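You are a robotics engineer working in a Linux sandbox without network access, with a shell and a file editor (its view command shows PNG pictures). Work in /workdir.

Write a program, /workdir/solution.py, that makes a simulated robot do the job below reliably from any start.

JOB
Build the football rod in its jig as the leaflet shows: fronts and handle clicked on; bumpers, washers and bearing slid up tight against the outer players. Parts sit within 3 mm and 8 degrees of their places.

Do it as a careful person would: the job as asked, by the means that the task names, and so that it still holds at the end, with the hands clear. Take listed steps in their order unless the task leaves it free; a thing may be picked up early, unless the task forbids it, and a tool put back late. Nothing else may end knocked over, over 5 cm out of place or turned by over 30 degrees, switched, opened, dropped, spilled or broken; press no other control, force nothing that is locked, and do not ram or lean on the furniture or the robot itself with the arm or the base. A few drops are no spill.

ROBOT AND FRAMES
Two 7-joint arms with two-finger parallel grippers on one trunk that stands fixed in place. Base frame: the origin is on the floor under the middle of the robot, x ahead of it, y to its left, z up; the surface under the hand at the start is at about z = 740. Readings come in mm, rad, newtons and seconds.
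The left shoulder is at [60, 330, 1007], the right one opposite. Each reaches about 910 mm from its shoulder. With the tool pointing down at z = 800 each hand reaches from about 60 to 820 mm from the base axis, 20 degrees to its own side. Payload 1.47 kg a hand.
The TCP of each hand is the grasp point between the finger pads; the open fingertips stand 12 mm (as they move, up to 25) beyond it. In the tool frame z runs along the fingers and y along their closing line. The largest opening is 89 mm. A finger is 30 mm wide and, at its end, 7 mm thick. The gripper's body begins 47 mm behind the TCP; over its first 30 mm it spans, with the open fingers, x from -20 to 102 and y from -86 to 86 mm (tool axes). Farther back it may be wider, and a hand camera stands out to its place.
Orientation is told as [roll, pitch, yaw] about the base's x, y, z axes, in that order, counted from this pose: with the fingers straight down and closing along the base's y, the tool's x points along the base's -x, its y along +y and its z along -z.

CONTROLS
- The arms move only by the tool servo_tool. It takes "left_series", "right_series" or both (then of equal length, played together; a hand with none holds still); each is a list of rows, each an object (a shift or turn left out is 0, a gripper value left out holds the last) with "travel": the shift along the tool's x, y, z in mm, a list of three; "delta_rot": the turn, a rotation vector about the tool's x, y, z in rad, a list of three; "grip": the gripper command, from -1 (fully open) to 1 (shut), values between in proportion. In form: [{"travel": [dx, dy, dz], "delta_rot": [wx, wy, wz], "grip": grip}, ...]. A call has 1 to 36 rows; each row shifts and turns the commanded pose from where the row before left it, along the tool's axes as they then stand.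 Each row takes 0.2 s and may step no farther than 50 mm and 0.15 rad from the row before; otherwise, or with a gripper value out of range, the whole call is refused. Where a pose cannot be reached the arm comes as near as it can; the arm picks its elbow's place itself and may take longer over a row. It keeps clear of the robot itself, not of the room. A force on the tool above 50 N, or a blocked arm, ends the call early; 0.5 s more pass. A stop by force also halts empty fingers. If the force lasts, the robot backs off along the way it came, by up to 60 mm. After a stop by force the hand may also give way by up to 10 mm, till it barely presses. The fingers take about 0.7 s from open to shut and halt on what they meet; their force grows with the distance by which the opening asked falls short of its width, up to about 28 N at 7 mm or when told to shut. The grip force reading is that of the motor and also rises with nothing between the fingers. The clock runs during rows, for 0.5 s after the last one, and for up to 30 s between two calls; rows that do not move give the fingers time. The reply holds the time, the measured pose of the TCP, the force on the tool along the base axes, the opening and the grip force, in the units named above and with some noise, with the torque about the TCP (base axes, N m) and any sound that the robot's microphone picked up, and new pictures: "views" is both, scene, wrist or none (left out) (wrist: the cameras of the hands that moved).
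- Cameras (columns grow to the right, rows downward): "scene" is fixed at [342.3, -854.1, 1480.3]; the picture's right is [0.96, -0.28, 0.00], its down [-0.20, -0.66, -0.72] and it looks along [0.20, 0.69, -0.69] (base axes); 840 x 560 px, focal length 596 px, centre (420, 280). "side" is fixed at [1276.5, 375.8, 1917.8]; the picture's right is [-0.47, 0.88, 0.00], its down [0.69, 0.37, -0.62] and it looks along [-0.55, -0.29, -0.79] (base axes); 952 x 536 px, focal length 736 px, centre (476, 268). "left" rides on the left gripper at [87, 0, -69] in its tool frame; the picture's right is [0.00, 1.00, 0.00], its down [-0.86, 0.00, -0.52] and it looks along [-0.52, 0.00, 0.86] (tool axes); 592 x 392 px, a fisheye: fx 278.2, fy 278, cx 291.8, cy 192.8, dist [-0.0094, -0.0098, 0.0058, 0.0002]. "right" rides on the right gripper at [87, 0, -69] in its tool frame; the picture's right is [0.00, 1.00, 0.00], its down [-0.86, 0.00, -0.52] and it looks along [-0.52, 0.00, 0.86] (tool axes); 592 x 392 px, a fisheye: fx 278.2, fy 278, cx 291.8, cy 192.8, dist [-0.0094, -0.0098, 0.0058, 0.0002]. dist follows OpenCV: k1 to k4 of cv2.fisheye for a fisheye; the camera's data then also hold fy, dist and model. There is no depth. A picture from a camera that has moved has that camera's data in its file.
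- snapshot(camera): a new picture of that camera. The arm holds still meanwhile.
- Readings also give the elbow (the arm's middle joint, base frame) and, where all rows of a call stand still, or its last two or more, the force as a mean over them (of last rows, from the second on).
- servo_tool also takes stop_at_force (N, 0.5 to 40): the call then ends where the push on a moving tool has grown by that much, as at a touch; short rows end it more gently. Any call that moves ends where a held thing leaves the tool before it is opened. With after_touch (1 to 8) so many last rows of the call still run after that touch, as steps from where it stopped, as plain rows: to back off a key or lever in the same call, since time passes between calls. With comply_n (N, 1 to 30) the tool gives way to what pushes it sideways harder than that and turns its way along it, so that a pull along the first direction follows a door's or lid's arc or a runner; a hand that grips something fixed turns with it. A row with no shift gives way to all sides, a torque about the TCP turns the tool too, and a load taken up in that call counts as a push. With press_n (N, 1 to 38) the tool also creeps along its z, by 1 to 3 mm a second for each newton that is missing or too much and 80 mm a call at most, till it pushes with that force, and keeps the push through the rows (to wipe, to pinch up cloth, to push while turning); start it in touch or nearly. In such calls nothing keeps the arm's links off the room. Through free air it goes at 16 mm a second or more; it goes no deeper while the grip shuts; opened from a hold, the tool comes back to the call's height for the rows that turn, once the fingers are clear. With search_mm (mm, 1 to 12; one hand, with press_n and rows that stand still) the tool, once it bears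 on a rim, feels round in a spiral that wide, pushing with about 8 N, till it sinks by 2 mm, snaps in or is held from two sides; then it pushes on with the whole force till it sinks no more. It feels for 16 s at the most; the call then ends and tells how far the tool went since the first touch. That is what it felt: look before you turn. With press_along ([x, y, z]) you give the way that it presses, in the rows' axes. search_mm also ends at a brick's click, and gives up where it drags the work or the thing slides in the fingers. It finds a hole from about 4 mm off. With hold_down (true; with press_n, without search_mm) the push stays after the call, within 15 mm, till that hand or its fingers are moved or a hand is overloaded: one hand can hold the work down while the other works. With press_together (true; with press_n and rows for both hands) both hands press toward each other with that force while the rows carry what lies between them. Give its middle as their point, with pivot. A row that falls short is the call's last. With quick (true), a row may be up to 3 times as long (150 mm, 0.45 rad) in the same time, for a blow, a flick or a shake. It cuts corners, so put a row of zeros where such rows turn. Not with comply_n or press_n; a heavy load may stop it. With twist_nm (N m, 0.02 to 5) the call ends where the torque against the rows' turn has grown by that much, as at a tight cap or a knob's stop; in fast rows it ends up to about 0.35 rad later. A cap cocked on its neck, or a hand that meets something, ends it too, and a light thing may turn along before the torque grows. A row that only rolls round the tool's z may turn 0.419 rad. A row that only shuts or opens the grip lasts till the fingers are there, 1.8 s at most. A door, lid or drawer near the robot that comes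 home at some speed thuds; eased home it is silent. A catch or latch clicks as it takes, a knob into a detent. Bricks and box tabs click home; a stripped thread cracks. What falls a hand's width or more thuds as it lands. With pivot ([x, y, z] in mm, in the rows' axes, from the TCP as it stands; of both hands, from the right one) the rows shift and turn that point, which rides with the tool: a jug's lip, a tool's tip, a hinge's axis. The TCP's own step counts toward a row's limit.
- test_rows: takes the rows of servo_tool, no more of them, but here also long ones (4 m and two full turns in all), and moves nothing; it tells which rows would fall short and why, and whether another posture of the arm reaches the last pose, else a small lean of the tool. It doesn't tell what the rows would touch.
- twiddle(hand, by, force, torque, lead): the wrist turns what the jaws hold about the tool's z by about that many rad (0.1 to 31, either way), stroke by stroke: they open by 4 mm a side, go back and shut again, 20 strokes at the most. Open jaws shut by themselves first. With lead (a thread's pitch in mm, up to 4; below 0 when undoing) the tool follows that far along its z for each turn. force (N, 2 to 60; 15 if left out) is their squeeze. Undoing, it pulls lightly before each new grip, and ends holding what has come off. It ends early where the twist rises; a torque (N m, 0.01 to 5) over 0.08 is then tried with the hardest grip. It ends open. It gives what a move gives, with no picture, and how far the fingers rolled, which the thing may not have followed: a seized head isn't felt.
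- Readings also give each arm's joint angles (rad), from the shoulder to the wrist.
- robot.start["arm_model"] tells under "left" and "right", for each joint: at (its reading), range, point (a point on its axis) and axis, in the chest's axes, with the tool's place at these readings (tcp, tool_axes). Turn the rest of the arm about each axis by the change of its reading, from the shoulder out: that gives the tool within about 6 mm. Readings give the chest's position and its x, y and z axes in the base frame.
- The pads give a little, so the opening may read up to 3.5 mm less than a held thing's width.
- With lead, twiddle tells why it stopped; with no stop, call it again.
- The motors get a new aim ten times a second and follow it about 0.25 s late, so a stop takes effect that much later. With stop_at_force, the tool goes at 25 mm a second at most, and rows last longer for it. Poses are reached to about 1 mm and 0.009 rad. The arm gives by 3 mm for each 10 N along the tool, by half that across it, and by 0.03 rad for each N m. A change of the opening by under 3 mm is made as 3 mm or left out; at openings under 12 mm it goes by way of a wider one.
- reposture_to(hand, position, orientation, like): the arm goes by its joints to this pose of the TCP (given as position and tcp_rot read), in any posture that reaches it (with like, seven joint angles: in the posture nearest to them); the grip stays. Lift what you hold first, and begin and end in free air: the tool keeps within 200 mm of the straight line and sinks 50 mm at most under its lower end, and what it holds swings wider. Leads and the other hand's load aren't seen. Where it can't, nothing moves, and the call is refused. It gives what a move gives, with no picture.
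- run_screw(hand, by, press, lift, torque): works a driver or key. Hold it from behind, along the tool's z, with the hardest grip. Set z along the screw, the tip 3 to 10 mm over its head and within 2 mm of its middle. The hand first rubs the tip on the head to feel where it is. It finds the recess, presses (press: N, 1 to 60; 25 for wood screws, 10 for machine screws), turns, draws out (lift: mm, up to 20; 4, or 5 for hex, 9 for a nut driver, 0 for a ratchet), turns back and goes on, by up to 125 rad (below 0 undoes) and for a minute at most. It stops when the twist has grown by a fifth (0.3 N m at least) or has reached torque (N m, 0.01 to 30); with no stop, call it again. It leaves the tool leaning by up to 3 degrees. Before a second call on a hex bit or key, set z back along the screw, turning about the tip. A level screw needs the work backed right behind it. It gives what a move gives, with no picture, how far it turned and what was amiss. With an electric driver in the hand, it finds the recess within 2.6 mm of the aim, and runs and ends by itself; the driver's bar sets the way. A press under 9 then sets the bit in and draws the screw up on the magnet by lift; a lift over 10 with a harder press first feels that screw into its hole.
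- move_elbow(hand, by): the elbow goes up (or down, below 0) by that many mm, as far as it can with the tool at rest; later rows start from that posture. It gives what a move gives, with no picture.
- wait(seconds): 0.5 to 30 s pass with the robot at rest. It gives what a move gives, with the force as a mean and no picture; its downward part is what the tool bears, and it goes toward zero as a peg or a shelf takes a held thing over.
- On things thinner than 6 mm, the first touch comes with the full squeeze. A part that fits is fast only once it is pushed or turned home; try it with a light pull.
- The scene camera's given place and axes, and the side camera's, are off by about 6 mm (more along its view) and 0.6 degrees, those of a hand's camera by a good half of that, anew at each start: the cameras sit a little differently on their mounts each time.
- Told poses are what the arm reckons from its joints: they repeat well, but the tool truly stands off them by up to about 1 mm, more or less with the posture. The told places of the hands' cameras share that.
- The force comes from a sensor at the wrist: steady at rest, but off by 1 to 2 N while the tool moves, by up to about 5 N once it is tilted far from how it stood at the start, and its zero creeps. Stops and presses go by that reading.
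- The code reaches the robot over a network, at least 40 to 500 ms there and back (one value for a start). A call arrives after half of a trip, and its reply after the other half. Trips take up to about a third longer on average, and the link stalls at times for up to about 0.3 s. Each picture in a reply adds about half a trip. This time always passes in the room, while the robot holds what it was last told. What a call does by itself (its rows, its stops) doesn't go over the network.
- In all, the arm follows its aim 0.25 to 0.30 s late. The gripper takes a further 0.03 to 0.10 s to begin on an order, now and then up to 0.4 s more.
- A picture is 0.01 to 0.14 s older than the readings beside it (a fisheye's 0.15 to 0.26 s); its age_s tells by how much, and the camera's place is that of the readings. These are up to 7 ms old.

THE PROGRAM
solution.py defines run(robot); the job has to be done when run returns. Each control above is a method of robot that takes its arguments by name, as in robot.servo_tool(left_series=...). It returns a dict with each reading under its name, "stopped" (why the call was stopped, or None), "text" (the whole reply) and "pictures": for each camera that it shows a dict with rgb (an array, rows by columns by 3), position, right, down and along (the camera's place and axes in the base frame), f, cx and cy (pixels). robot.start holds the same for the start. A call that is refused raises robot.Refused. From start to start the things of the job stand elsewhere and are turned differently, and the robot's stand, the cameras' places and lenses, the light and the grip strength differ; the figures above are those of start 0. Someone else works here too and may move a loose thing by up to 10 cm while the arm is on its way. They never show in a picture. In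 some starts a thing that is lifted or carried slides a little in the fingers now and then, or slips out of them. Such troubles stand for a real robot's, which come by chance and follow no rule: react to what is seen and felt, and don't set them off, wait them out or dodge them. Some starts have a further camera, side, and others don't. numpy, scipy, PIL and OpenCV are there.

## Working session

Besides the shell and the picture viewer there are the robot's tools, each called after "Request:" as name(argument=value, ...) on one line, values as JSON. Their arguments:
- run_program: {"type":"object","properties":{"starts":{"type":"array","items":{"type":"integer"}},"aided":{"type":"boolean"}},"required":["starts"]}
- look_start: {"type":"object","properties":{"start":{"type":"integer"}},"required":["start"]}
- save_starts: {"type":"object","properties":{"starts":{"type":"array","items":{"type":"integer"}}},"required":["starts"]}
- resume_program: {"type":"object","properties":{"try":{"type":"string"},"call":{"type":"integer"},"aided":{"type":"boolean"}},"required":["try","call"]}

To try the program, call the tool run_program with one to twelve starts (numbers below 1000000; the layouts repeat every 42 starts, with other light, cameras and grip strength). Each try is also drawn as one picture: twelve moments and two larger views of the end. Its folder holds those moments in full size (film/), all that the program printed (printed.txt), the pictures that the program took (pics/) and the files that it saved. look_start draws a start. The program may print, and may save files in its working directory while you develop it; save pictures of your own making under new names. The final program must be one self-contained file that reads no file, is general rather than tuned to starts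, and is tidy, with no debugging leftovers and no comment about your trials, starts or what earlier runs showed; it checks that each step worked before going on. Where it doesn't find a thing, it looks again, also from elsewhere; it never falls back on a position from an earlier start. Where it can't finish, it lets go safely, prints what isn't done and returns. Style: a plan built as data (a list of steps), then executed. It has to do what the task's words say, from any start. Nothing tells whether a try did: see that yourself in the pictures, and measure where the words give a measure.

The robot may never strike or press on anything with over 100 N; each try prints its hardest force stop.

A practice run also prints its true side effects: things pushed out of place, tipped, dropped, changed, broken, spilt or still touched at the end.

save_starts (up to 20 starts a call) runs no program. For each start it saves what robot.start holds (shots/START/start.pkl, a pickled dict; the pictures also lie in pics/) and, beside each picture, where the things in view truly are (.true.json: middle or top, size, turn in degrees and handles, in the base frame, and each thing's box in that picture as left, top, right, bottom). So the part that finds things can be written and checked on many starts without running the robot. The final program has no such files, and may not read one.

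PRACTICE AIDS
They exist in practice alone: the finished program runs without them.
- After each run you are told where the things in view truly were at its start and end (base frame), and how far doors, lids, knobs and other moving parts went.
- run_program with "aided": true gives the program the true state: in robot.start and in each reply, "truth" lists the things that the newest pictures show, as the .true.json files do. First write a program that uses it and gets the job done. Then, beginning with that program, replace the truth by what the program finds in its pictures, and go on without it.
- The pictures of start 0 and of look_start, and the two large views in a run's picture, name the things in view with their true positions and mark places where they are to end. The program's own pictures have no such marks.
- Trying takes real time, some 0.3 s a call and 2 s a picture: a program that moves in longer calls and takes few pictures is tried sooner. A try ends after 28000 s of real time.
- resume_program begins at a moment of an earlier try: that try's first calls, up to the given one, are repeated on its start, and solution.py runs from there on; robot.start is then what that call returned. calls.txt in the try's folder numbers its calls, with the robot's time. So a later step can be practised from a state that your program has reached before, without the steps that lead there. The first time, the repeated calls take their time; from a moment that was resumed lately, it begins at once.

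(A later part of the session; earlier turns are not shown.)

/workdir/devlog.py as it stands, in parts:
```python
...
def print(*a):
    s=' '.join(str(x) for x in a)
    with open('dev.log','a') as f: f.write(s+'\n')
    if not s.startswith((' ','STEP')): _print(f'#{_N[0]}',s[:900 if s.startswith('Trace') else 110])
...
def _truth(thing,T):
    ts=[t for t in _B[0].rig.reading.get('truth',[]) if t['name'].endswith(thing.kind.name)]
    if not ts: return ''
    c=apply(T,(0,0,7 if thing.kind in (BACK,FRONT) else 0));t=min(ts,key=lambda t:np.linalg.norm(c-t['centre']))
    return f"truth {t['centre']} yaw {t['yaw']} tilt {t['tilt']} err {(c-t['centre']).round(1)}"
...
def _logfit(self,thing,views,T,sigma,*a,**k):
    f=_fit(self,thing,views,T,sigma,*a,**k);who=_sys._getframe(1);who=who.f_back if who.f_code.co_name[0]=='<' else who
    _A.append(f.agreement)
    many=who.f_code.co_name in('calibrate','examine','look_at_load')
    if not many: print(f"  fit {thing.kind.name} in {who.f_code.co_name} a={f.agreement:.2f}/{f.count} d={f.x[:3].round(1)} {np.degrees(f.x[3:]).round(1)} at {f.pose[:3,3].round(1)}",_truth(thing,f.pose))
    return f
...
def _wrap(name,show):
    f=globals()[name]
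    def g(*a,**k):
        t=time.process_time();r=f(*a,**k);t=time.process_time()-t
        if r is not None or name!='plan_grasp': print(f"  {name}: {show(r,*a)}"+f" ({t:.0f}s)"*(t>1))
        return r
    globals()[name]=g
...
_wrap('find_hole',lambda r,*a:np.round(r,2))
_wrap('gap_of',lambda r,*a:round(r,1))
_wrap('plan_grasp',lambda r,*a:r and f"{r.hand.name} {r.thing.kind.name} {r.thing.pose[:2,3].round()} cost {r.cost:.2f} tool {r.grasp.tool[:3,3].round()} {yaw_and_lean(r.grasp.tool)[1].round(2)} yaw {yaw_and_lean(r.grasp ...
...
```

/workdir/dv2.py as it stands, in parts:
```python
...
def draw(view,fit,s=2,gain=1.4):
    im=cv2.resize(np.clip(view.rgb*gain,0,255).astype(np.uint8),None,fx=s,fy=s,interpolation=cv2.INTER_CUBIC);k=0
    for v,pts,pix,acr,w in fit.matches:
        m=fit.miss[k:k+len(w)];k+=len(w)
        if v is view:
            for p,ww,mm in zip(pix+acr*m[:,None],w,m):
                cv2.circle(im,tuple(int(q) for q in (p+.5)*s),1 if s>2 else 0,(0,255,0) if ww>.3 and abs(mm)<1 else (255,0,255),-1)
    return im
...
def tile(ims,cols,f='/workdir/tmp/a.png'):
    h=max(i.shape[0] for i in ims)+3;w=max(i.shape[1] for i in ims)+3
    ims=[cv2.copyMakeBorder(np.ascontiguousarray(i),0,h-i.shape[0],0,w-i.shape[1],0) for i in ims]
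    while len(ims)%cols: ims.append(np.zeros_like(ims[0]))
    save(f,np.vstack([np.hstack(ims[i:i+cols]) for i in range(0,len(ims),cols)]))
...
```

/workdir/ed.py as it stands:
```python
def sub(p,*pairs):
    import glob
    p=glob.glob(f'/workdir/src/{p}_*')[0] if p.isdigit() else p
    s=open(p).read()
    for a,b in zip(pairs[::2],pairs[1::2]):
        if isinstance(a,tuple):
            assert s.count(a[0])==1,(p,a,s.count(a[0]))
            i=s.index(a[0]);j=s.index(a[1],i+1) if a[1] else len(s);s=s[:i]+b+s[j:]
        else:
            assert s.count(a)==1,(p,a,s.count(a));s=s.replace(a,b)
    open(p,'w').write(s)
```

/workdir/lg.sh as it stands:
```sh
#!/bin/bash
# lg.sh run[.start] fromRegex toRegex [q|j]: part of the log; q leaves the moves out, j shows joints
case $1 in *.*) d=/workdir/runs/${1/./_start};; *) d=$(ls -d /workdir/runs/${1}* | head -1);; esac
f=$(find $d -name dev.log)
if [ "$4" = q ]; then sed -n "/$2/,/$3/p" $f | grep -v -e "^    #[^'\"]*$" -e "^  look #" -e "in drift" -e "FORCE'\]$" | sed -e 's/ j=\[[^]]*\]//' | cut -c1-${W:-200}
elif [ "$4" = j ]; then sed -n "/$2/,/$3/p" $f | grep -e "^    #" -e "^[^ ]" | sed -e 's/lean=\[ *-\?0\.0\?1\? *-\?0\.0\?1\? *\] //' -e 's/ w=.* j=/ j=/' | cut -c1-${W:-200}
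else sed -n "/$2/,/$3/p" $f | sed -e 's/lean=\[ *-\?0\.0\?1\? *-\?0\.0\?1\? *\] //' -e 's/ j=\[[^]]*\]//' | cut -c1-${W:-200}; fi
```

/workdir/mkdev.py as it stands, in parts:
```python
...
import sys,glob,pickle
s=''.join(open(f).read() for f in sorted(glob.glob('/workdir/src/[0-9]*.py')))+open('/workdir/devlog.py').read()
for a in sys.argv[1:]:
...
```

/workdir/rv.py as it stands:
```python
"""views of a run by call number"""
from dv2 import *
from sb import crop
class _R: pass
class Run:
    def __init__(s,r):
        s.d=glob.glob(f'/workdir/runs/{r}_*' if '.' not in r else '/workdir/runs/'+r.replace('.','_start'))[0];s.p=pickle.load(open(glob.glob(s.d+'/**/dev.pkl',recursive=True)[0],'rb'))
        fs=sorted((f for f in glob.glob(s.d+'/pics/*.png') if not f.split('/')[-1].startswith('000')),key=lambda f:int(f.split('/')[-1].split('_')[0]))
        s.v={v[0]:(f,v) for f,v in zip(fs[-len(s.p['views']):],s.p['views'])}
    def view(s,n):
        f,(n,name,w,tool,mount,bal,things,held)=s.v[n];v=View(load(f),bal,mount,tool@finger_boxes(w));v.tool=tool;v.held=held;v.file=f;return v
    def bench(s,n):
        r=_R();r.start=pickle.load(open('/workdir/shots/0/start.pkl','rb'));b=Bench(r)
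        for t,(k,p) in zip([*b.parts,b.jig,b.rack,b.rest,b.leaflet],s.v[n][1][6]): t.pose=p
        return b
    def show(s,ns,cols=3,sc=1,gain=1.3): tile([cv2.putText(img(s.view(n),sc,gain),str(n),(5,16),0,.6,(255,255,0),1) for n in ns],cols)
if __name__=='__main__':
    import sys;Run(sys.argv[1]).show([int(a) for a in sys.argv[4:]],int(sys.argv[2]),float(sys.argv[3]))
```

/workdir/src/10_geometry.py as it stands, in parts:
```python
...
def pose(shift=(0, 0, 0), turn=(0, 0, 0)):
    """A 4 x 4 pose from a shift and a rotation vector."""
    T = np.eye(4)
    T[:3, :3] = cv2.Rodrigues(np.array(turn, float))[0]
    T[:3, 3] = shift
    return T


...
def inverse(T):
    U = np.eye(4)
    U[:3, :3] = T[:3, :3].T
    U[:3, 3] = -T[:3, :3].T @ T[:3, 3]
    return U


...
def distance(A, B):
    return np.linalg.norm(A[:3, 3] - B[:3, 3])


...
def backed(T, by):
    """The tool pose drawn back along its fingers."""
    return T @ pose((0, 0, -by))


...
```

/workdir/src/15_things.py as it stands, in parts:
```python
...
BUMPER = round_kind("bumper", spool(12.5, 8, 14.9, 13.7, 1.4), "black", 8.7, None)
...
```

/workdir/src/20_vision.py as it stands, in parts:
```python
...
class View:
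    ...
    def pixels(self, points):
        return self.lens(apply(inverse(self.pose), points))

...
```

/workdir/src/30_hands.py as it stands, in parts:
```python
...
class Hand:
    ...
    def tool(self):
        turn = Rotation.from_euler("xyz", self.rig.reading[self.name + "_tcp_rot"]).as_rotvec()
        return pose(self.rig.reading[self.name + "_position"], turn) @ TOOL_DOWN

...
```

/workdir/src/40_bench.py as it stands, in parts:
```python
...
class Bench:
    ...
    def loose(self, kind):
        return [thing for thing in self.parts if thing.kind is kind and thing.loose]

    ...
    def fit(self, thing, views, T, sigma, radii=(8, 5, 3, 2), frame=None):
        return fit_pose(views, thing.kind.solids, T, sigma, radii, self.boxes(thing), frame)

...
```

```bash
cd /workdir && W=170 ./lg.sh 016.7 "STEP 12" "STEP 15" q | grep -v plan_grasp | head -80
```

```text
STEP 12 click the left front on after call 194 t=365 cpu=45
  fit front in refit a=0.90/317 d=[-0.7 -2.4  0.1] [-0.   0.  -3.5] at [734.2 454.3 740.1] truth [734.0, 455.0, 747.0] yaw -141.0 tilt 0 err [ 0.2 -0.7  0.1]
    #200 379s l n=36  p=[572.3, 355.0, 785.3] yaw=-3.14 lean=[0. 0.] w=0.0 g=21.5 F=[-0.5, 0.3, 0.3] ['stopped in row 27 (left hand): the held thing left the tool']
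  scan in search [(0.91, 609.0, 376.0), (0.67, 633.0, 378.0), (0.41, 604.0, 393.0), (0.36, 631.0, 393.0)] 1.9s
  examine: front at [608.7 375.2 742.3] x[1.   0.04 0.02] y[-0.04  1.   -0.  ] truth [608.0, 375.0, 747.0] yaw -88.0 tilt 0 err [0.6 0.2 2.3] (3s)
click the left front on: the front slipped out of the fingers
  fit front in refit a=0.81/318 d=[ 0.  -0.2 -0.1] [ 0.   0.  -0.1] at [608.7 375.  742.2] truth [608.0, 375.0, 747.0] yaw -88.0 tilt 0 err [0.6 0.1 2.2]
  look_at_load: best 0.76 first 0.75 n=2 in tool [11.9  0.2 26.3] front at [580.5 169.5 813.3] x[ 1.  0. -0.] y[-0.  1.  0.] truth [580.0, 170.0, 818.0] yaw -90.0 tilt 1 
  lower: high 2.6
  look_at_load: best 0.74 first 0.73 n=2 in tool [11.6  0.3 26.5] front at [579.5 169.1 811.2] x[ 1.    0.   -0.01] y[-0.  1. -0.] truth [579.0, 169.0, 816.0] yaw -90.0 t
  lower: high 2.4
  fit front in check_half a=0.85/343 d=[ 0.3 -0.3  1.5] [-0.3 -1.1  0. ] at [582.2 169.8 798.1] truth [582.0, 170.0, 804.0] yaw -90.0 tilt 1 err [ 0.  -0.2  1.1]
    #234 435s l n=2  p=[590.4, 169.2, 834.2] yaw=-3.14 lean=[ 0.01 -0.  ] w=0.0 g=21.4 F=[-1.5, 1.7, 25.6] ['heard: snap']
  fit front in check_half a=0.87/293 d=[ 0.1 -0.5  0.3] [-0.3 -0.3  0.2] at [582.  169.9 796.7] truth [582.0, 170.0, 803.0] yaw -90.0 tilt 0 err [-0.1 -0.1  0.7]
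STEP 13 slide the left bumper on after call 240 t=441 cpu=51
  fit bumper in refit a=0.92/59 d=[1.4 2.  0. ] [-0. -0. -1.] at [690.9  81.  763. ] truth [691.0, 80.0, 763.0] yaw -174.0 tilt 90 err [-0.1  1.   0. ]
    #246 456s l n=32  p=[591.1, 284.5, 813.6] yaw=1.57 lean=[ 0. -0.] w=27.2 g=0.1 F=[-0.3, 0.8, -0.1] ['stopped in row 32 (left hand): the held thing left the tool']
  scan in search [(0.81, 680.0, 234.0), (0.49, 675.0, 126.0), (0.46, 681.0, 243.0), (0.41, 719.0, 120.0), (0.35, 491.0, 190.0)] 0.8s
  examine: bumper at [678.5 233.2 755. ] x[ 1.    0.07 -0.02] y[-0.07  1.    0.  ] truth [679.0, 233.0, 755.0] yaw -175.0 tilt 90 err [-0.5  0.2 -0. ] (2s)
slide the left bumper on: the bumper slipped out of the fingers
  fit bumper in refit a=0.91/75 d=[-0.3  0.7  0. ] [-0.  -0.  -0.2] at [678.2 233.9 755. ] truth [679.0, 233.0, 755.0] yaw -175.0 tilt 90 err [-0.8  0.9 -0. ]
  look_at_load: best 0.96 first 0.79 n=2 in tool [ 5.4  0.2 19.1] bumper at [593.6 280.5 795.3] x[-1.  0. -0.] y[-0.   -1.    0.05] truth [594.0, 279.0, 796.0] yaw 180.0 
  fit rod in start_on_rod a=0.42/60 d=[ 2.  -1.4  0. ] [-0. -0. -0.] at [ 592.6 -124.4  796. ] truth [596.0, -125.0, 796.0] yaw 180.0 tilt 90 err [-3.4  0.6  0. ]
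  look_at_load: best 0.96 first 0.94 n=2 in tool [ 5.7  0.2 19.1] bumper at [592.8 278.4 796.1] x[-1.  0. -0.] y[-0. -1. -0.] truth [593.0, 277.0, 797.0] yaw -155.0 tilt 
  fit rod in start_on_rod a=0.80/61 d=[-1.2  0.1  0.1] [0. 0. 0.] at [ 596.  -125.9  796.1] truth [596.0, -126.0, 796.0] yaw 180.0 tilt 90 err [0.  0.1 0.1]
  fit bumper in gap_of a=0.90/58 d=[-0.2  2.1 -0.1] [-0.1  0.   0. ] at [596.  199.9 796.3] truth [596.0, 200.0, 795.0] yaw -180.0 tilt 90 err [-0.  -0.1  1.3]
  fit bumper in gap_of a=0.18/76 d=[-0.2  0.7 -0. ] [ 0.  0. -0.] at [595.9 204.3 796.4] truth [596.0, 200.0, 795.0] yaw -180.0 tilt 90 err [-0.1  4.3  1.4]
  gap_of: -0.1
STEP 14 slide the right bumper on after call 292 t=516 cpu=55
  fit bumper in refit a=0.93/68 d=[ 0.7 -0.3  0. ] [-0.  -0.  -3.1] at [697.4  14.1 763. ] truth [699.0, 16.0, 763.0] yaw -174.0 tilt 90 err [-1.6 -1.9  0. ]
  look_at_load: best 0.73 first 0.47 n=28 in tool [11.4 -0.4 16. ] bumper at [ 594.3 -528.   798.4] x[ 1.    0.01 -0.  ] y[-0.01  0.97  0.25] truth [595.0, -529.0, 796.0]
  fit rod in start_on_rod a=0.97/182 d=[-0.7  0.1 -0.4] [-0. -0. -0.] at [ 594.3 -125.7  795.6] truth [596.0, -126.0, 796.0] yaw 180.0 tilt 90 err [-1.7  0.3 -0.4]
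  look_at_load: best 0.70 first 0.70 n=2 in tool [11.3 -0.6 16. ] bumper at [ 596.  -530.3  795.7] x[1. 0. 0.] y[-0.  1.  0.] truth [597.0, -532.0, 794.0] yaw -74.0 tilt 
  fit rod in start_on_rod a=0.85/289 d=[-1.2  1.4 -0.4] [-0.  -0.  -0.1] at [ 594.5 -124.4  795.5] truth [596.0, -124.0, 796.0] yaw 180.0 tilt 90 err [-1.5 -0.4 -0.5]
  look_at_load: best 0.76 first 0.75 n=2 in tool [11.2 -0.7 16. ] bumper at [ 596.6 -530.1  795.7] x[1. 0. 0.] y[-0.  1.  0.] truth [598.0, -532.0, 794.0] yaw -74.0 tilt 
  fit rod in start_on_rod a=0.82/298 d=[-1.2  1.4 -0.4] [-0.  -0.  -0.2] at [ 594.6 -124.4  795.6] truth [596.0, -124.0, 796.0] yaw 180.0 tilt 90 err [-1.4 -0.4 -0.4]
  look_at_load: best 0.88 first 0.64 n=28 in tool [ 7.4 -0.6 20.7] bumper at [ 596.2 -535.9  792.7] x[1. 0. 0.] y[-0.    0.96 -0.29] truth [597.0, -532.0, 794.0] yaw -73.
  fit rod in start_on_rod a=0.86/290 d=[-1.   1.4 -0.4] [-0.  -0.  -0.1] at [ 594.7 -124.4  795.6] truth [596.0, -124.0, 796.0] yaw 180.0 tilt 90 err [-1.3 -0.4 -0.4]
  fit bumper in gap_of a=0.27/73 d=[ 0.   0.5 -0. ] [ 0.  -0.   0.1] at [ 595.  -234.1  795.8] truth [595.0, -229.0, 795.0] yaw 0.0 tilt 90 err [-0.  -5.1  0.8]
  fit bumper in gap_of a=0.07/72 d=[-0.1  0.   0. ] [-0. -0. -0.] at [ 594.9 -237.6  795.8] truth [595.0, -229.0, 795.0] yaw 0.0 tilt 90 err [-0.1 -8.6  0.8]
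  fit bumper in gap_of a=0.96/57 d=[ 0.   0.  -0.1] [-0.  -0.   0.2] at [ 594.9 -230.2  795.8] truth [595.0, -229.0, 795.0] yaw 0.0 tilt 90 err [-0.1 -1.2  0.8]
  fit bumper in gap_of a=0.28/74 d=[ 0.   0.6 -0. ] [ 0.  -0.   0.1] at [ 595.  -233.6  795.8] truth [595.0, -229.0, 795.0] yaw 0.0 tilt 90 err [-0.  -4.6  0.8]
  fit bumper in gap_of a=0.18/72 d=[-1.  -0.5  0.1] [ 0.  -0.   0.1] at [ 594.  -238.7  795.9] truth [595.0, -229.0, 795.0] yaw 0.0 tilt 90 err [-1.  -9.7  0.9]
  fit bumper in gap_of a=0.14/76 d=[ 0.1 -0.6 -0. ] [-0. -0. -0.] at [ 595.  -242.8  795.8] truth [595.0, -229.0, 795.0] yaw 0.0 tilt 90 err [  0.  -13.8   0.8]
  fit bumper in gap_of a=0.20/75 d=[ 0.1 -0.1 -0. ] [-0. -0.  0.] at [ 595.1 -246.3  795.8] truth [595.0, -229.0, 795.0] yaw 0.0 tilt 90 err [  0.1 -17.3   0.8]
  fit bumper in gap_of a=0.11/65 d=[ 0.   0.5 -0. ] [-0. -0. -0.] at [ 595.  -249.7  795.8] truth [595.0, -229.0, 795.0] yaw 0.0 tilt 90 err [  0.  -20.7   0.8]
  fit bumper in gap_of a=0.00/64 d=[-0.  0.  0.] [ 0. -0.  0.] at [ 595.  -254.2  795.8] truth [595.0, -229.0, 795.0] yaw 0.0 tilt 90 err [  0.  -25.2   0.8]
  fit bumper in gap_of a=0.00/66 d=[0. 0. 0.] [0. 0. 0.] at [ 595.  -258.2  795.8] truth [595.0, -229.0, 795.0] yaw 0.0 tilt 90 err [  0.  -29.2   0.8]
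  fit bumper in gap_of a=0.00/65 d=[-0.  0. -0.] [-0. -0.  0.] at [ 595.  -262.2  795.8] truth [595.0, -229.0, 795.0] yaw 0.0 tilt 90 err [  0.  -33.2   0.8]
  fit bumper in gap_of a=0.00/64 d=[-0.  0. -0.] [-0. -0. -0.] at [ 595.1 -266.2  795.8] truth [595.0, -229.0, 795.0] yaw 0.0 tilt 90 err [  0.1 -37.2   0.8]
  fit bumper in gap_of a=0.00/64 d=[ 0.  0. -0.] [-0. -0. -0.] at [ 595.1 -270.2  795.8] truth [595.0, -229.0, 795.0] yaw 0.0 tilt 90 err [  0.1 -41.2   0.8]
  fit bumper in gap_of a=0.00/63 d=[-0.  0. -0.] [-0. -0. -0.] at [ 595.1 -274.2  795.8] truth [595.0, -229.0, 795.0] yaw 0.0 tilt 90 err [  0.1 -45.2   0.8]
  fit bumper in gap_of a=0.02/63 d=[ 0.   0.1 -0. ] [-0. -0. -0.] at [ 595.1 -278.1  795.8] truth [595.0, -229.0, 795.0] yaw 0.0 tilt 90 err [  0.1 -49.1   0.8]
  fit bumper in gap_of a=0.00/62 d=[ 0. -0.  0.] [ 0. -0. -0.] at [ 595.1 -282.2  795.8] truth [595.0, -229.0, 795.0] yaw 0.0 tilt 90 err [  0.1 -53.2   0.8]
  fit bumper in gap_of a=0.00/62 d=[ 0.  -0.1  0. ] [ 0. -0. -0.] at [ 595.1 -286.2  795.8] truth [595.0, -229.0, 795.0] yaw 0.0 tilt 90 err [  0.1 -57.2   0.8]
  fit bumper in gap_of a=0.00/59 d=[ 0. -0.  0.] [ 0. -0. -0.] at [ 595.1 -290.2  795.8] truth [595.0, -229.0, 795.0] yaw 0.0 tilt 90 err [  0.1 -61.2   0.8]
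  fit bumper in gap_of a=0.02/58 d=[-0.   0.1 -0. ] [-0. -0.  0.] at [ 595.2 -294.1  795.8] truth [595.0, -229.0, 795.0] yaw 0.0 tilt 90 err [  0.2 -65.1   0.8]
  fit bumper in gap_of a=0.00/60 d=[ 0.  -0.1  0. ] [0. 0. 0.] at [ 595.2 -298.2  795.8] truth [595.0, -229.0, 795.0] yaw 0.0 tilt 90 err [  0.2 -69.2   0.8]
  fit bumper in gap_of a=0.00/60 d=[-0.   0.1 -0. ] [-0.  0.  0.] at [ 595.2 -302.1  795.8] truth [595.0, -229.0, 795.0] yaw 0.0 tilt 90 err [  0.2 -73.1   0.8]
  fit bumper in gap_of a=0.02/59 d=[-0.  0. -0.] [0. 0. 0.] at [ 595.2 -306.2  795.8] truth [595.0, -229.0, 795.0] yaw 0.0 tilt 90 err [  0.2 -77.2   0.8]
  fit bumper in gap_of a=0.00/57 d=[ 0.  0. -0.] [-0.  0. -0.] at [ 595.2 -310.2  795.8] truth [595.0, -229.0, 795.0] yaw 0.0 tilt 90 err [  0.2 -81.2   0.8]
  fit bumper in gap_of a=0.00/54 d=[-0.  0. -0.] [-0.  0.  0.] at [ 595.2 -314.1  795.8] truth [595.0, -229.0, 795.0] yaw 0.0 tilt 90 err [  0.2 -85.1   0.8]
  fit bumper in gap_of a=0.00/57 d=[-0.  0. -0.] [-0.  0.  0.] at [ 595.2 -318.2  795.8] truth [595.0, -229.0, 795.0] yaw 0.0 tilt 90 err [  0.2 -89.2   0.8]
  fit bumper in gap_of a=0.00/56 d=[-0.  0. -0.] [-0. -0.  0.] at [ 595.3 -322.2  795.8] truth [595.0, -229.0, 795.0] yaw 0.0 tilt 90 err [  0.3 -93.2   0.8]
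  fit bumper in gap_of a=0.00/55 d=[-0.   0.1 -0. ] [-0.  0.  0.] at [ 595.3 -326.1  795.8] truth [595.0, -229.0, 795.0] yaw 0.0 tilt 90 err [  0.3 -97.1   0.8]
  fit bumper in gap_of a=0.00/54 d=[ 0. -0.  0.] [ 0.  0. -0.] at [ 595.3 -330.2  795.8] truth [595.0, -229.0, 795.0] yaw 0.0 tilt 90 err [   0.3 -101.2    0.8]
  fit bumper in gap_of a=0.00/54 d=[ 0. -0.  0.] [ 0. -0. -0.] at [ 595.3 -334.2  795.8] truth [595.0, -229.0, 795.0] yaw 0.0 tilt 90 err [   0.3 -105.2    0.8]
  fit bumper in gap_of a=0.00/52 d=[ 0.  0. -0.] [-0.  0. -0.] at [ 595.3 -338.2  795.8] truth [595.0, -229.0, 795.0] yaw 0.0 tilt 90 err [   0.3 -109.2    0.8]
  fit bumper in gap_of a=0.00/53 d=[ 0. -0.  0.] [ 0.  0. -0.] at [ 595.3 -342.2  795.8] truth [595.0, -229.0, 795.0] yaw 0.0 tilt 90 err [   0.3 -113.2    0.8]
  fit bumper in gap_of a=0.00/53 d=[ 0. -0.  0.] [ 0.  0. -0.] at [ 595.3 -346.2  795.8] truth [595.0, -229.0, 795.0] yaw 0.0 tilt 90 err [   0.3 -117.2    0.8]
  fit bumper in gap_of a=0.00/52 d=[ 0. -0.  0.] [ 0.  0. -0.] at [ 595.4 -350.2  795.8] truth [595.0, -229.0, 795.0] yaw 0.0 tilt 90 err [   0.4 -121.2    0.8]
  fit bumper in gap_of a=0.02/49 d=[ 0.  -0.1  0. ] [ 0.  0. -0.] at [ 595.4 -354.3  795.8] truth [595.0, -229.0, 795.0] yaw 0.0 tilt 90 err [   0.4 -125.3    0.8]
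  fit bumper in gap_of a=0.00/50 d=[ 0. -0.  0.] [0. 0. 0.] at [ 595.4 -358.2  795.8] truth [595.0, -229.0, 795.0] yaw 0.0 tilt 90 err [   0.4 -129.2    0.8]
  fit bumper in gap_of a=0.02/48 d=[ 0. -0.  0.] [ 0.  0. -0.] at [ 595.4 -362.2  795.8] truth [595.0, -229.0, 795.0] yaw 0.0 tilt 90 err [   0.4 -133.2    0.8]
  fit bumper in gap_of a=0.00/49 d=[-0. -0.  0.] [ 0. -0. -0.] at [ 595.4 -366.2  795.8] truth [595.0, -229.0, 795.0] yaw 0.0 tilt 90 err [   0.4 -137.2    0.8]
  fit bumper in gap_of a=0.07/45 d=[ 0.1 -0.  -0. ] [-0.  0.  0.] at [ 595.5 -370.2  795.8] truth [595.0, -229.0, 795.0] yaw 0.0 tilt 90 err [   0.5 -141.2    0.8]
  fit bumper in gap_of a=0.04/46 d=[ 0.  0. -0.] [0. 0. 0.] at [ 595.4 -374.2  795.8] truth [595.0, -229.0, 795.0] yaw 0.0 tilt 90 err [   0.4 -145.2    0.8]
  fit bumper in gap_of a=0.04/45 d=[ 0. -0. -0.] [-0. -0. -0.] at [ 595.5 -378.2  795.8] truth [595.0, -229.0, 795.0] yaw 0.0 tilt 90 err [   0.5 -149.2    0.8]
  fit bumper in gap_of a=0.07/46 d=[ 0.1  0.1 -0. ] [ 0. -0.  0.] at [ 595.5 -382.1  795.8] truth [595.0, -229.0, 795.0] yaw 0.0 tilt 90 err [   0.5 -153.1    0.8]
  fit bumper in gap_of a=0.05/43 d=[ 0. -0.  0.] [-0.  0. -0.] at [ 595.5 -386.2  795.8] truth [595.0, -229.0, 795.0] yaw 0.0 tilt 90 err [   0.5 -157.2    0.8]
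```

```bash
cd /workdir && W=150 ./lg.sh 016.7 "STEP 14" "STEP 16" | grep -v plan_grasp | sed -e 's/yaw=[^ ]* //' -e 's/ g=[^ ]*//' | head -130
```

```text
STEP 14 slide the right bumper on after call 292 t=516 cpu=55
    #293 520s l n=13  p=[330.2, 479.7, 999.3] w=60.0 F=[-0.4, 0.7, 0.3] 
    #294 526s r n=25  p=[697.9, 10.8, 824.7] lean=[0.2  0.02] w=43.6 F=[-0.1, 0.2, -1.6] 
  look #295 right by take/fetch w=43.6
  fit bumper in refit a=0.93/68 d=[ 0.7 -0.3  0. ] [-0.  -0.  -3.1] at [697.4  14.1 763. ] truth [699.0, 16.0, 763.0] yaw -174.0 tilt 90 err [-1.6 -1.
    #296 527s r n=1  p=[698.2, 15.5, 807.5] lean=[0.2  0.01] w=43.6 F=[-0.4, -0.2, -0.6] 
    #297 528s r n=1  p=[697.3, 15.3, 804.6] lean=[0.2  0.01] w=43.6 F=[-0.2, 0.3, -1.5] 
    #298 529s r n=1  p=[697.2, 15.1, 804.4] lean=[0.2  0.01] w=43.6 F=[-0.3, 0.3, -1.7] 
    #299 530s r n=1  p=[697.4, 15.1, 805.7] lean=[0.2  0.01] w=43.6 F=[-0.1, 0.2, -1.7] 
    #300 531s r n=4 saf p=[696.9, 20.8, 782.9] lean=[0.2  0.01] w=43.6 F=[-0.7, 0.3, -1.3] 
    #301 532s r n=1  p=[697.4, 20.6, 782.6] lean=[0.2  0.01] w=28.8 F=[-0.2, 0.4, -1.2] 
    #302 540s r n=36  p=[449.5, 36.0, 793.5] lean=[0.03 0.01] w=28.8 F=[-0.4, 0.0, -1.2] 
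    #303 548s r n=36  p=[460.6, -271.9, 794.0] lean=[-0.2  0. ] w=28.8 F=[-0.7, 0.0, -0.3] 
    #304 555s r n=29  p=[594.7, -535.9, 816.4] lean=[-0.2 -0. ] w=28.8 F=[-0.6, -0.5, -0.2] 
  look #305 right by look_at_load/g w=28.8
  look_at_load: best 0.73 first 0.47 n=28 in tool [11.4 -0.4 16. ] bumper at [ 594.3 -528.   798.4] x[ 1.    0.01 -0.  ] y[-0.01  0.97  0.25] truth [5
  fit rod in start_on_rod a=0.97/182 d=[-0.7  0.1 -0.4] [-0. -0. -0.] at [ 594.3 -125.7  795.6] truth [596.0, -126.0, 796.0] yaw 180.0 tilt 90 err [-1
    #306 558s r n=2  p=[593.3, -516.3, 815.4] lean=[-0.46  0.  ] w=28.8 F=[-0.4, -1.3, 0.6] 
    #307 559s r n=1  p=[595.9, -514.8, 815.5] lean=[-0.46  0.  ] w=28.8 F=[-0.5, -1.1, 0.5] 
    #308 559s r n=1  p=[595.8, -514.8, 815.5] lean=[-0.46  0.  ] w=28.8 F=[-0.8, -1.0, 0.7] 
    #309 560s r n=1  p=[596.0, -514.9, 814.3] lean=[-0.46  0.  ] w=28.8 F=[-0.6, -1.0, 0.5] 
    #310 562s r n=7 saf p=[595.6, -509.7, 815.5] lean=[-0.46  0.  ] w=28.8 F=[-0.7, -1.9, 1.0] ['stopped in row 6 (right hand): FORCE'
    #311 563s r n=2  p=[595.9, -523.8, 815.1] lean=[-0.46  0.  ] w=28.8 F=[-0.9, -0.7, 0.7] 
    #312 564s r n=4  p=[596.5, -533.4, 815.1] lean=[-0.46 -0.  ] w=28.8 F=[-0.7, -1.1, 0.9] 
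  look #313 right by look_at_load/g w=28.8
  look_at_load: best 0.70 first 0.70 n=2 in tool [11.3 -0.6 16. ] bumper at [ 596.  -530.3  795.7] x[1. 0. 0.] y[-0.  1.  0.] truth [597.0, -532.0, 79
  fit rod in start_on_rod a=0.85/289 d=[-1.2  1.4 -0.4] [-0.  -0.  -0.1] at [ 594.5 -124.4  795.5] truth [596.0, -124.0, 796.0] yaw 180.0 tilt 90 err 
    #314 566s r n=1  p=[595.8, -513.8, 814.9] lean=[-0.46  0.  ] w=28.8 F=[-0.7, -1.1, 0.6] 
    #315 568s r n=7 saf p=[595.2, -510.2, 814.5] lean=[-0.46  0.  ] w=28.8 F=[-0.6, -1.8, 0.7] ['stopped in row 6 (right hand): FORCE'
    #316 569s r n=2  p=[596.4, -522.1, 814.6] lean=[-0.45 -0.  ] w=28.8 F=[-0.9, -0.8, 0.6] 
    #317 570s r n=6  p=[597.1, -533.1, 815.0] lean=[-0.46 -0.  ] w=28.8 F=[-0.7, -0.9, 0.7] 
  look #318 right by look_at_load/g w=28.8
  look_at_load: best 0.76 first 0.75 n=2 in tool [11.2 -0.7 16. ] bumper at [ 596.6 -530.1  795.7] x[1. 0. 0.] y[-0.  1.  0.] truth [598.0, -532.0, 79
  fit rod in start_on_rod a=0.82/298 d=[-1.2  1.4 -0.4] [-0.  -0.  -0.2] at [ 594.6 -124.4  795.6] truth [596.0, -124.0, 796.0] yaw 180.0 tilt 90 err 
    #319 572s r n=1  p=[595.0, -514.3, 817.3] lean=[-0.46  0.  ] w=28.8 F=[-1.1, -1.2, 1.0] 
    #320 572s r n=1  p=[595.7, -513.7, 816.0] lean=[-0.46  0.  ] w=28.8 F=[-1.0, -0.8, 0.7] 
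    #321 573s r n=1  p=[595.7, -513.7, 816.1] lean=[-0.46  0.  ] w=28.8 F=[-0.8, -1.1, 0.9] 
    #322 574s r n=1  p=[595.8, -513.4, 817.4] lean=[-0.46  0.  ] w=28.8 F=[-0.9, -0.8, 0.8] 
    #323 576s r n=7 saf p=[595.8, -508.0, 817.8] lean=[-0.46  0.  ] w=28.8 F=[-0.7, -1.3, 1.5] ['stopped in row 6 (right hand): FORCE'
    #324 577s r n=2  p=[595.3, -522.1, 816.9] lean=[-0.46  0.  ] w=28.8 F=[-1.0, -0.9, 0.8] 
    #325 579s r n=6  p=[596.7, -533.5, 814.6] lean=[-0.46 -0.  ] w=28.8 F=[-0.6, -1.0, 0.7] 
  look #326 right by look_at_load/g w=28.8
  look_at_load: best 0.88 first 0.64 n=28 in tool [ 7.4 -0.6 20.7] bumper at [ 596.2 -535.9  792.7] x[1. 0. 0.] y[-0.    0.96 -0.29] truth [597.0, -53
  fit rod in start_on_rod a=0.86/290 d=[-1.   1.4 -0.4] [-0.  -0.  -0.1] at [ 594.7 -124.4  795.6] truth [596.0, -124.0, 796.0] yaw 180.0 tilt 90 err 
    #327 583s r n=3  p=[596.2, -515.0, 814.3] lean=[-0.16 -0.01] w=28.8 F=[-0.6, -0.5, -0.3] 
    #328 584s r n=1  p=[595.8, -515.1, 815.2] lean=[-0.16 -0.01] w=28.8 F=[-0.6, -0.3, -0.2] 
    #329 586s r n=7 saf p=[595.3, -501.9, 814.7] lean=[-0.16 -0.01] w=29.6 F=[-0.6, -0.5, -0.4] 
    #330 587s r n=2  p=[594.9, -499.4, 815.4] lean=[-0.16 -0.  ] w=30.0 F=[-0.7, -2.1, -2.3] 
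    #331 588s r n=4 saf p=[596.3, -493.3, 815.0] lean=[-0.16 -0.  ] w=30.0 F=[-0.9, -1.4, -0.5] 
    #332 591s r n=8 saf p=[595.1, -478.2, 815.0] lean=[-0.17 -0.  ] w=30.0 F=[-0.6, -2.8, -0.7] 
    #333 593s r n=8 saf p=[595.1, -439.6, 815.3] lean=[-0.17 -0.  ] w=30.0 F=[-0.7, -3.0, -1.8] 
    #334 595s r n=8 saf p=[595.3, -394.3, 815.2] lean=[-0.16 -0.  ] w=29.6 F=[-0.8, -1.0, -1.1] 
    #335 598s r n=8 saf p=[595.4, -349.5, 815.5] lean=[-0.16 -0.  ] w=29.6 F=[-0.6, -2.3, -2.4] 
    #336 600s r n=8 saf p=[595.2, -303.3, 815.3] lean=[-0.16 -0.  ] w=29.6 F=[-0.6, -1.1, -0.5] 
    #337 603s r n=8 saf p=[594.6, -257.9, 815.4] lean=[-0.16 -0.01] w=29.6 F=[-0.3, -0.5, -0.4] 
    #338 605s r n=8 saf p=[594.6, -236.5, 815.1] lean=[-0.16 -0.01] w=29.6 F=[-0.7, -1.8, -0.2] 
    #339 606s r n=2  p=[594.7, -236.6, 815.1] lean=[-0.16 -0.  ] w=29.6 F=[0.0, -4.8, -0.1] 
    #340 607s r n=1  p=[594.9, -236.3, 815.2] lean=[-0.17 -0.  ] w=29.6 F=[-1.2, -5.2, 0.9] 
    #341 608s r n=1  p=[594.8, -236.3, 815.3] lean=[-0.17 -0.  ] w=29.6 F=[0.4, -5.7, -1.1] 
    #342 608s r n=1  p=[594.7, -236.4, 815.2] lean=[-0.16 -0.  ] w=29.6 F=[-0.2, -8.6, -0.7] 
    #343 609s r n=2  p=[594.7, -236.6, 815.1] lean=[-0.16 -0.01] w=29.6 F=[0.6, -4.7, -1.6] 
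    #344 610s r n=2  p=[594.7, -236.8, 815.1] lean=[-0.15 -0.  ] w=29.6 F=[0.2, -1.5, -2.3] 
    #345 611s r n=1  p=[595.1, -235.8, 815.5] lean=[-0.15 -0.01] w=38.0 F=[-0.9, -0.6, -0.2] 
    #346 612s r n=3  p=[595.0, -229.3, 860.0] lean=[-0.15 -0.01] w=38.0 F=[-0.6, -0.7, -0.3] 
    #347 616s r n=14  p=[559.0, -233.8, 868.5] w=60.0 F=[-0.8, -0.4, -0.7] 
  look #348 right by look_at/gap_of w=60.0
  fit jig in drift a=1.00/130 d=[-0.3 -0.4 -0.1] [0. 0. 0.] at [580.6 -15.7 739.8] 
  fit bumper in gap_of a=0.27/73 d=[ 0.   0.5 -0. ] [ 0.  -0.   0.1] at [ 595.  -234.1  795.8] truth [595.0, -229.0, 795.0] yaw 0.0 tilt 90 err [-0.  
  fit bumper in gap_of a=0.07/72 d=[-0.1  0.   0. ] [-0. -0. -0.] at [ 594.9 -237.6  795.8] truth [595.0, -229.0, 795.0] yaw 0.0 tilt 90 err [-0.1 -8.
  fit bumper in gap_of a=0.96/57 d=[ 0.   0.  -0.1] [-0.  -0.   0.2] at [ 594.9 -230.2  795.8] truth [595.0, -229.0, 795.0] yaw 0.0 tilt 90 err [-0.1 
  fit bumper in gap_of a=0.28/74 d=[ 0.   0.6 -0. ] [ 0.  -0.   0.1] at [ 595.  -233.6  795.8] truth [595.0, -229.0, 795.0] yaw 0.0 tilt 90 err [-0.  
  fit bumper in gap_of a=0.18/72 d=[-1.  -0.5  0.1] [ 0.  -0.   0.1] at [ 594.  -238.7  795.9] truth [595.0, -229.0, 795.0] yaw 0.0 tilt 90 err [-1.  
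  fit bumper in gap_of a=0.14/76 d=[ 0.1 -0.6 -0. ] [-0. -0. -0.] at [ 595.  -242.8  795.8] truth [595.0, -229.0, 795.0] yaw 0.0 tilt 90 err [  0.  -1
  fit bumper in gap_of a=0.20/75 d=[ 0.1 -0.1 -0. ] [-0. -0.  0.] at [ 595.1 -246.3  795.8] truth [595.0, -229.0, 795.0] yaw 0.0 tilt 90 err [  0.1 -1
  fit bumper in gap_of a=0.11/65 d=[ 0.   0.5 -0. ] [-0. -0. -0.] at [ 595.  -249.7  795.8] truth [595.0, -229.0, 795.0] yaw 0.0 tilt 90 err [  0.  -2
  fit bumper in gap_of a=0.00/64 d=[-0.  0.  0.] [ 0. -0.  0.] at [ 595.  -254.2  795.8] truth [595.0, -229.0, 795.0] yaw 0.0 tilt 90 err [  0.  -25.2
  fit bumper in gap_of a=0.00/66 d=[0. 0. 0.] [0. 0. 0.] at [ 595.  -258.2  795.8] truth [595.0, -229.0, 795.0] yaw 0.0 tilt 90 err [  0.  -29.2   0.8
  fit bumper in gap_of a=0.00/65 d=[-0.  0. -0.] [-0. -0.  0.] at [ 595.  -262.2  795.8] truth [595.0, -229.0, 795.0] yaw 0.0 tilt 90 err [  0.  -33.2
  fit bumper in gap_of a=0.00/64 d=[-0.  0. -0.] [-0. -0. -0.] at [ 595.1 -266.2  795.8] truth [595.0, -229.0, 795.0] yaw 0.0 tilt 90 err [  0.1 -37.2
  fit bumper in gap_of a=0.00/64 d=[ 0.  0. -0.] [-0. -0. -0.] at [ 595.1 -270.2  795.8] truth [595.0, -229.0, 795.0] yaw 0.0 tilt 90 err [  0.1 -41.2
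  fit bumper in gap_of a=0.00/63 d=[-0.  0. -0.] [-0. -0. -0.] at [ 595.1 -274.2  795.8] truth [595.0, -229.0, 795.0] yaw 0.0 tilt 90 err [  0.1 -45.2
  fit bumper in gap_of a=0.02/63 d=[ 0.   0.1 -0. ] [-0. -0. -0.] at [ 595.1 -278.1  795.8] truth [595.0, -229.0, 795.0] yaw 0.0 tilt 90 err [  0.1 -4
  fit bumper in gap_of a=0.00/62 d=[ 0. -0.  0.] [ 0. -0. -0.] at [ 595.1 -282.2  795.8] truth [595.0, -229.0, 795.0] yaw 0.0 tilt 90 err [  0.1 -53.2
  fit bumper in gap_of a=0.00/62 d=[ 0.  -0.1  0. ] [ 0. -0. -0.] at [ 595.1 -286.2  795.8] truth [595.0, -229.0, 795.0] yaw 0.0 tilt 90 err [  0.1 -5
  fit bumper in gap_of a=0.00/59 d=[ 0. -0.  0.] [ 0. -0. -0.] at [ 595.1 -290.2  795.8] truth [595.0, -229.0, 795.0] yaw 0.0 tilt 90 err [  0.1 -61.2
  fit bumper in gap_of a=0.02/58 d=[-0.   0.1 -0. ] [-0. -0.  0.] at [ 595.2 -294.1  795.8] truth [595.0, -229.0, 795.0] yaw 0.0 tilt 90 err [  0.2 -6
  fit bumper in gap_of a=0.00/60 d=[ 0.  -0.1  0. ] [0. 0. 0.] at [ 595.2 -298.2  795.8] truth [595.0, -229.0, 795.0] yaw 0.0 tilt 90 err [  0.2 -69.2
  fit bumper in gap_of a=0.00/60 d=[-0.   0.1 -0. ] [-0.  0.  0.] at [ 595.2 -302.1  795.8] truth [595.0, -229.0, 795.0] yaw 0.0 tilt 90 err [  0.2 -7
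  fit bumper in gap_of a=0.02/59 d=[-0.  0. -0.] [0. 0. 0.] at [ 595.2 -306.2  795.8] truth [595.0, -229.0, 795.0] yaw 0.0 tilt 90 err [  0.2 -77.2   
  fit bumper in gap_of a=0.00/57 d=[ 0.  0. -0.] [-0.  0. -0.] at [ 595.2 -310.2  795.8] truth [595.0, -229.0, 795.0] yaw 0.0 tilt 90 err [  0.2 -81.2
  fit bumper in gap_of a=0.00/54 d=[-0.  0. -0.] [-0.  0.  0.] at [ 595.2 -314.1  795.8] truth [595.0, -229.0, 795.0] yaw 0.0 tilt 90 err [  0.2 -85.1
  fit bumper in gap_of a=0.00/57 d=[-0.  0. -0.] [-0.  0.  0.] at [ 595.2 -318.2  795.8] truth [595.0, -229.0, 795.0] yaw 0.0 tilt 90 err [  0.2 -89.2
  fit bumper in gap_of a=0.00/56 d=[-0.  0. -0.] [-0. -0.  0.] at [ 595.3 -322.2  795.8] truth [595.0, -229.0, 795.0] yaw 0.0 tilt 90 err [  0.3 -93.2
  fit bumper in gap_of a=0.00/55 d=[-0.   0.1 -0. ] [-0.  0.  0.] at [ 595.3 -326.1  795.8] truth [595.0, -229.0, 795.0] yaw 0.0 tilt 90 err [  0.3 -9
  fit bumper in gap_of a=0.00/54 d=[ 0. -0.  0.] [ 0.  0. -0.] at [ 595.3 -330.2  795.8] truth [595.0, -229.0, 795.0] yaw 0.0 tilt 90 err [   0.3 -101
  fit bumper in gap_of a=0.00/54 d=[ 0. -0.  0.] [ 0. -0. -0.] at [ 595.3 -334.2  795.8] truth [595.0, -229.0, 795.0] yaw 0.0 tilt 90 err [   0.3 -105
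  fit bumper in gap_of a=0.00/52 d=[ 0.  0. -0.] [-0.  0. -0.] at [ 595.3 -338.2  795.8] truth [595.0, -229.0, 795.0] yaw 0.0 tilt 90 err [   0.3 -109
  fit bumper in gap_of a=0.00/53 d=[ 0. -0.  0.] [ 0.  0. -0.] at [ 595.3 -342.2  795.8] truth [595.0, -229.0, 795.0] yaw 0.0 tilt 90 err [   0.3 -113
  fit bumper in gap_of a=0.00/53 d=[ 0. -0.  0.] [ 0.  0. -0.] at [ 595.3 -346.2  795.8] truth [595.0, -229.0, 795.0] yaw 0.0 tilt 90 err [   0.3 -117
  fit bumper in gap_of a=0.00/52 d=[ 0. -0.  0.] [ 0.  0. -0.] at [ 595.4 -350.2  795.8] truth [595.0, -229.0, 795.0] yaw 0.0 tilt 90 err [   0.4 -121
  fit bumper in gap_of a=0.02/49 d=[ 0.  -0.1  0. ] [ 0.  0. -0.] at [ 595.4 -354.3  795.8] truth [595.0, -229.0, 795.0] yaw 0.0 tilt 90 err [   0.4 -
  fit bumper in gap_of a=0.00/50 d=[ 0. -0.  0.] [0. 0. 0.] at [ 595.4 -358.2  795.8] truth [595.0, -229.0, 795.0] yaw 0.0 tilt 90 err [   0.4 -129.2 
  fit bumper in gap_of a=0.02/48 d=[ 0. -0.  0.] [ 0.  0. -0.] at [ 595.4 -362.2  795.8] truth [595.0, -229.0, 795.0] yaw 0.0 tilt 90 err [   0.4 -133
  fit bumper in gap_of a=0.00/49 d=[-0. -0.  0.] [ 0. -0. -0.] at [ 595.4 -366.2  795.8] truth [595.0, -229.0, 795.0] yaw 0.0 tilt 90 err [   0.4 -137
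  fit bumper in gap_of a=0.07/45 d=[ 0.1 -0.  -0. ] [-0.  0.  0.] at [ 595.5 -370.2  795.8] truth [595.0, -229.0, 795.0] yaw 0.0 tilt 90 err [   0.5 -
  fit bumper in gap_of a=0.04/46 d=[ 0.  0. -0.] [0. 0. 0.] at [ 595.4 -374.2  795.8] truth [595.0, -229.0, 795.0] yaw 0.0 tilt 90 err [   0.4 -145.2 
  fit bumper in gap_of a=0.04/45 d=[ 0. -0. -0.] [-0. -0. -0.] at [ 595.5 -378.2  795.8] truth [595.0, -229.0, 795.0] yaw 0.0 tilt 90 err [   0.5 -149
  fit bumper in gap_of a=0.07/46 d=[ 0.1  0.1 -0. ] [ 0. -0.  0.] at [ 595.5 -382.1  795.8] truth [595.0, -229.0, 795.0] yaw 0.0 tilt 90 err [   0.5 -
  fit bumper in gap_of a=0.05/43 d=[ 0. -0.  0.] [-0.  0. -0.] at [ 595.5 -386.2  795.8] truth [595.0, -229.0, 795.0] yaw 0.0 tilt 90 err [   0.5 -157
  fit bumper in gap_of a=0.05/41 d=[ 0.  0. -0.] [-0.  0. -0.] at [ 595.5 -390.1  795.8] truth [595.0, -229.0, 795.0] yaw 0.0 tilt 90 err [   0.5 -161
  fit bumper in gap_of a=0.05/40 d=[ 0. -0.  0.] [ 0. -0.  0.] at [ 595.5 -394.2  795.8] truth [595.0, -229.0, 795.0] yaw 0.0 tilt 90 err [   0.5 -165
  fit bumper in gap_of a=0.05/43 d=[ 0.  0. -0.] [-0. -0. -0.] at [ 595.5 -398.1  795.8] truth [595.0, -229.0, 795.0] yaw 0.0 tilt 90 err [   0.5 -169
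  fit bumper in gap_of a=0.00/40 d=[ 0.  0. -0.] [-0.  0. -0.] at [ 595.5 -402.2  795.8] truth [595.0, -229.0, 795.0] yaw 0.0 tilt 90 err [   0.5 -173
  fit bumper in gap_of a=0.00/42 d=[-0.  0. -0.] [0. 0. 0.] at [ 595.5 -406.2  795.8] truth [595.0, -229.0, 795.0] yaw 0.0 tilt 90 err [   0.5 -177.2 
  fit bumper in gap_of a=0.00/39 d=[ 0. -0.  0.] [-0. -0.  0.] at [ 595.6 -410.2  795.8] truth [595.0, -229.0, 795.0] yaw 0.0 tilt 90 err [   0.6 -181
  fit bumper in gap_of a=0.00/40 d=[-0. -0.  0.] [-0.  0. -0.] at [ 595.6 -414.2  795.8] truth [595.0, -229.0, 795.0] yaw 0.0 tilt 90 err [   0.6 -185
  fit bumper in gap_of a=0.00/37 d=[ 0. -0.  0.] [-0. -0.  0.] at [ 595.6 -418.2  795.8] truth [595.0, -229.0, 795.0] yaw 0.0 tilt 90 err [   0.6 -189
  fit bumper in gap_of a=0.00/39 d=[-0.  0. -0.] [ 0.  0. -0.] at [ 595.6 -422.1  795.8] truth [595.0, -229.0, 795.0] yaw 0.0 tilt 90 err [   0.6 -193
  fit bumper in gap_of a=0.05/38 d=[-0.1  0.1 -0. ] [ 0. -0. -0.] at [ 595.5 -426.1  795.8] truth [595.0, -229.0, 795.0] yaw 0.0 tilt 90 err [   0.5 -
  fit bumper in gap_of a=0.00/37 d=[-0. -0.  0.] [-0.  0. -0.] at [ 595.6 -430.2  795.8] truth [595.0, -229.0, 795.0] yaw 0.0 tilt 90 err [   0.6 -201
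  fit bumper in gap_of a=0.00/35 d=[ 0.  0. -0.] [0. 0. 0.] at [ 595.6 -434.1  795.8] truth [595.0, -229.0, 795.0] yaw 0.0 tilt 90 err [   0.6 -205.1 
  fit bumper in gap_of a=0.00/34 d=[-0.  0. -0.] [ 0.  0. -0.] at [ 595.7 -438.2  795.8] truth [595.0, -229.0, 795.0] yaw 0.0 tilt 90 err [   0.7 -209
  fit bumper in gap_of a=0.03/37 d=[-0.   0.1 -0. ] [ 0. -0. -0.] at [ 595.6 -442.1  795.8] truth [595.0, -229.0, 795.0] yaw 0.0 tilt 90 err [   0.6 -
  fit bumper in gap_of a=0.06/31 d=[ 0.   0.1 -0. ] [0. 0. 0.] at [ 595.7 -446.1  795.8] truth [595.0, -229.0, 795.0] yaw 0.0 tilt 90 err [   0.7 -217
  fit bumper in gap_of a=0.00/27 d=[ 0.  0. -0.] [0. 0. 0.] at [ 595.7 -450.1  795.8] truth [595.0, -229.0, 795.0] yaw 0.0 tilt 90 err [   0.7 -221.1 
  fit bumper in gap_of a=0.00/24 d=[0. 0. 0.] [0. 0. 0.] at [ 595.7 -454.2  795.8] truth [595.0, -229.0, 795.0] yaw 0.0 tilt 90 err [   0.7 -225.2    
  fit bumper in gap_of a=0.00/21 d=[0. 0. 0.] [0. 0. 0.] at [ 595.7 -458.2  795.8] truth [595.0, -229.0, 795.0] yaw 0.0 tilt 90 err [   0.7 -229.2    
  fit bumper in gap_of a=0.00/22 d=[0. 0. 0.] [0. 0. 0.] at [ 595.7 -462.2  795.8] truth [595.0, -229.0, 795.0] yaw 0.0 tilt 90 err [   0.7 -233.2    
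  fit bumper in gap_of a=0.00/20 d=[0. 0. 0.] [0. 0. 0.] at [ 595.8 -466.2  795.8] truth [595.0, -229.0, 795.0] yaw 0.0 tilt 90 err [   0.8 -237.2    
  fit bumper in gap_of a=0.00/17 d=[0. 0. 0.] [0. 0. 0.] at [ 595.8 -470.2  795.8] truth [595.0, -229.0, 795.0] yaw 0.0 tilt 90 err [   0.8 -241.2    
```

```bash
cd /workdir && python - <<'E'
from ed import sub
sub('devlog.py',"in('calibrate','examine','look_at_load')","in('calibrate','examine','look_at_load','gap_of')","_wrap('gap_of',lambda r,*a:round(r,1))","_wrap('gap_of',lambda r,b,t,s:f\"{r:.1f} best {max(_A[1:]):.2f} n={len(_A)-1} {_truth(t,t.pose)}\")")
E
cat > m26.py <<'E'
from rv import *
np.set_printoptions(suppress=True,precision=2)
R=Run('016.7');ims=[]
for n in (305,326):
    v=R.view(n);b=R.bench(n);th=min(b.loose(BUMPER),key=lambda t:distance(t.pose,v.tool))
    pads=backed(v.tool,-18);E=v.tool@R.view(305).held;print(R.view(305).held)
    out=[]
    for x,z,t in product((-7,0,7),(-6,0,6),(-.3,0,.3)):
        f=b.fit(th,[v],pads@pose((x,0,z),t*Y)@inverse(pads)@E,(4,.3,4,.01,.12,.02),(12,8,5,3,2),pads);out.append(f)
    out.sort(key=lambda f:-f.agreement)
    for f in out[:8]: print(n,round(f.agreement,2),f.count,f.pose[:3,3],f.pose[:3,1])
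    f0=b.fit(th,[v],E,(1.5,.3,.25,.003,.008,.01),(8,5,3,2),pads);print(f0.agreement,f0.count,f0.pose[:3,3])
    c=(v.pixels(E[:3,3])*4).astype(int)
    for f in (f0,out[0]): ims.append(draw(v,f,4,2.5)[c[1]-200:c[1]+150,c[0]-200:c[0]+200])
tile(ims,2)
E
python m26.py
```

```text
[[-0.    0.98 -0.2  10.29]
 [ 1.    0.   -0.    0.  ]
 [-0.   -0.2  -0.98 17.9 ]
 [ 0.    0.    0.    1.  ]]
305 0.73 75 [ 594.26 -527.95  798.4 ] [-0.01  0.97  0.25]
305 0.72 76 [ 594.29 -529.47  797.01] [-0.    0.98  0.18]
305 0.72 83 [ 594.22 -526.19  799.91] [-0.01  0.95  0.31]
305 0.7 83 [ 594.28 -526.6   799.55] [-0.01  0.96  0.29]
305 0.7 73 [ 594.2  -530.48  795.96] [-0.01  1.    0.07]
305 0.69 89 [ 594.29 -525.35  800.62] [-0.01  0.94  0.33]
305 0.68 91 [ 594.3  -524.35  801.48] [-0.01  0.93  0.36]
305 0.68 75 [ 594.2  -529.93  796.48] [-0.02  0.99  0.1 ]
0.4722222222222222 72 [ 594.72 -529.16  796.69]
[[-0.    0.98 -0.2  10.29]
 [ 1.    0.   -0.    0.  ]
 [-0.   -0.2  -0.98 17.9 ]
 [ 0.    0.    0.    1.  ]]
326 0.84 49 [ 596.59 -535.25  793.06] [ 0.    0.97 -0.24]
326 0.82 51 [ 596.52 -533.95  793.54] [-0.    0.98 -0.19]
326 0.82 49 [ 596.56 -534.45  793.32] [-0.    0.98 -0.22]
326 0.82 49 [ 596.53 -534.96  793.14] [-0.    0.97 -0.23]
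326 0.78 50 [ 596.58 -533.31  793.73] [ 0.    0.98 -0.19]
326 0.75 53 [ 596.6  -533.87  793.53] [-0.    0.98 -0.21]
326 0.72 57 [ 596.63 -531.63  795.13] [ 0.    1.   -0.01]
326 0.72 57 [ 596.64 -529.17  796.35] [0.   1.   0.06]
0.5555555555555556 54 [ 596.9  -531.92  793.86]
```

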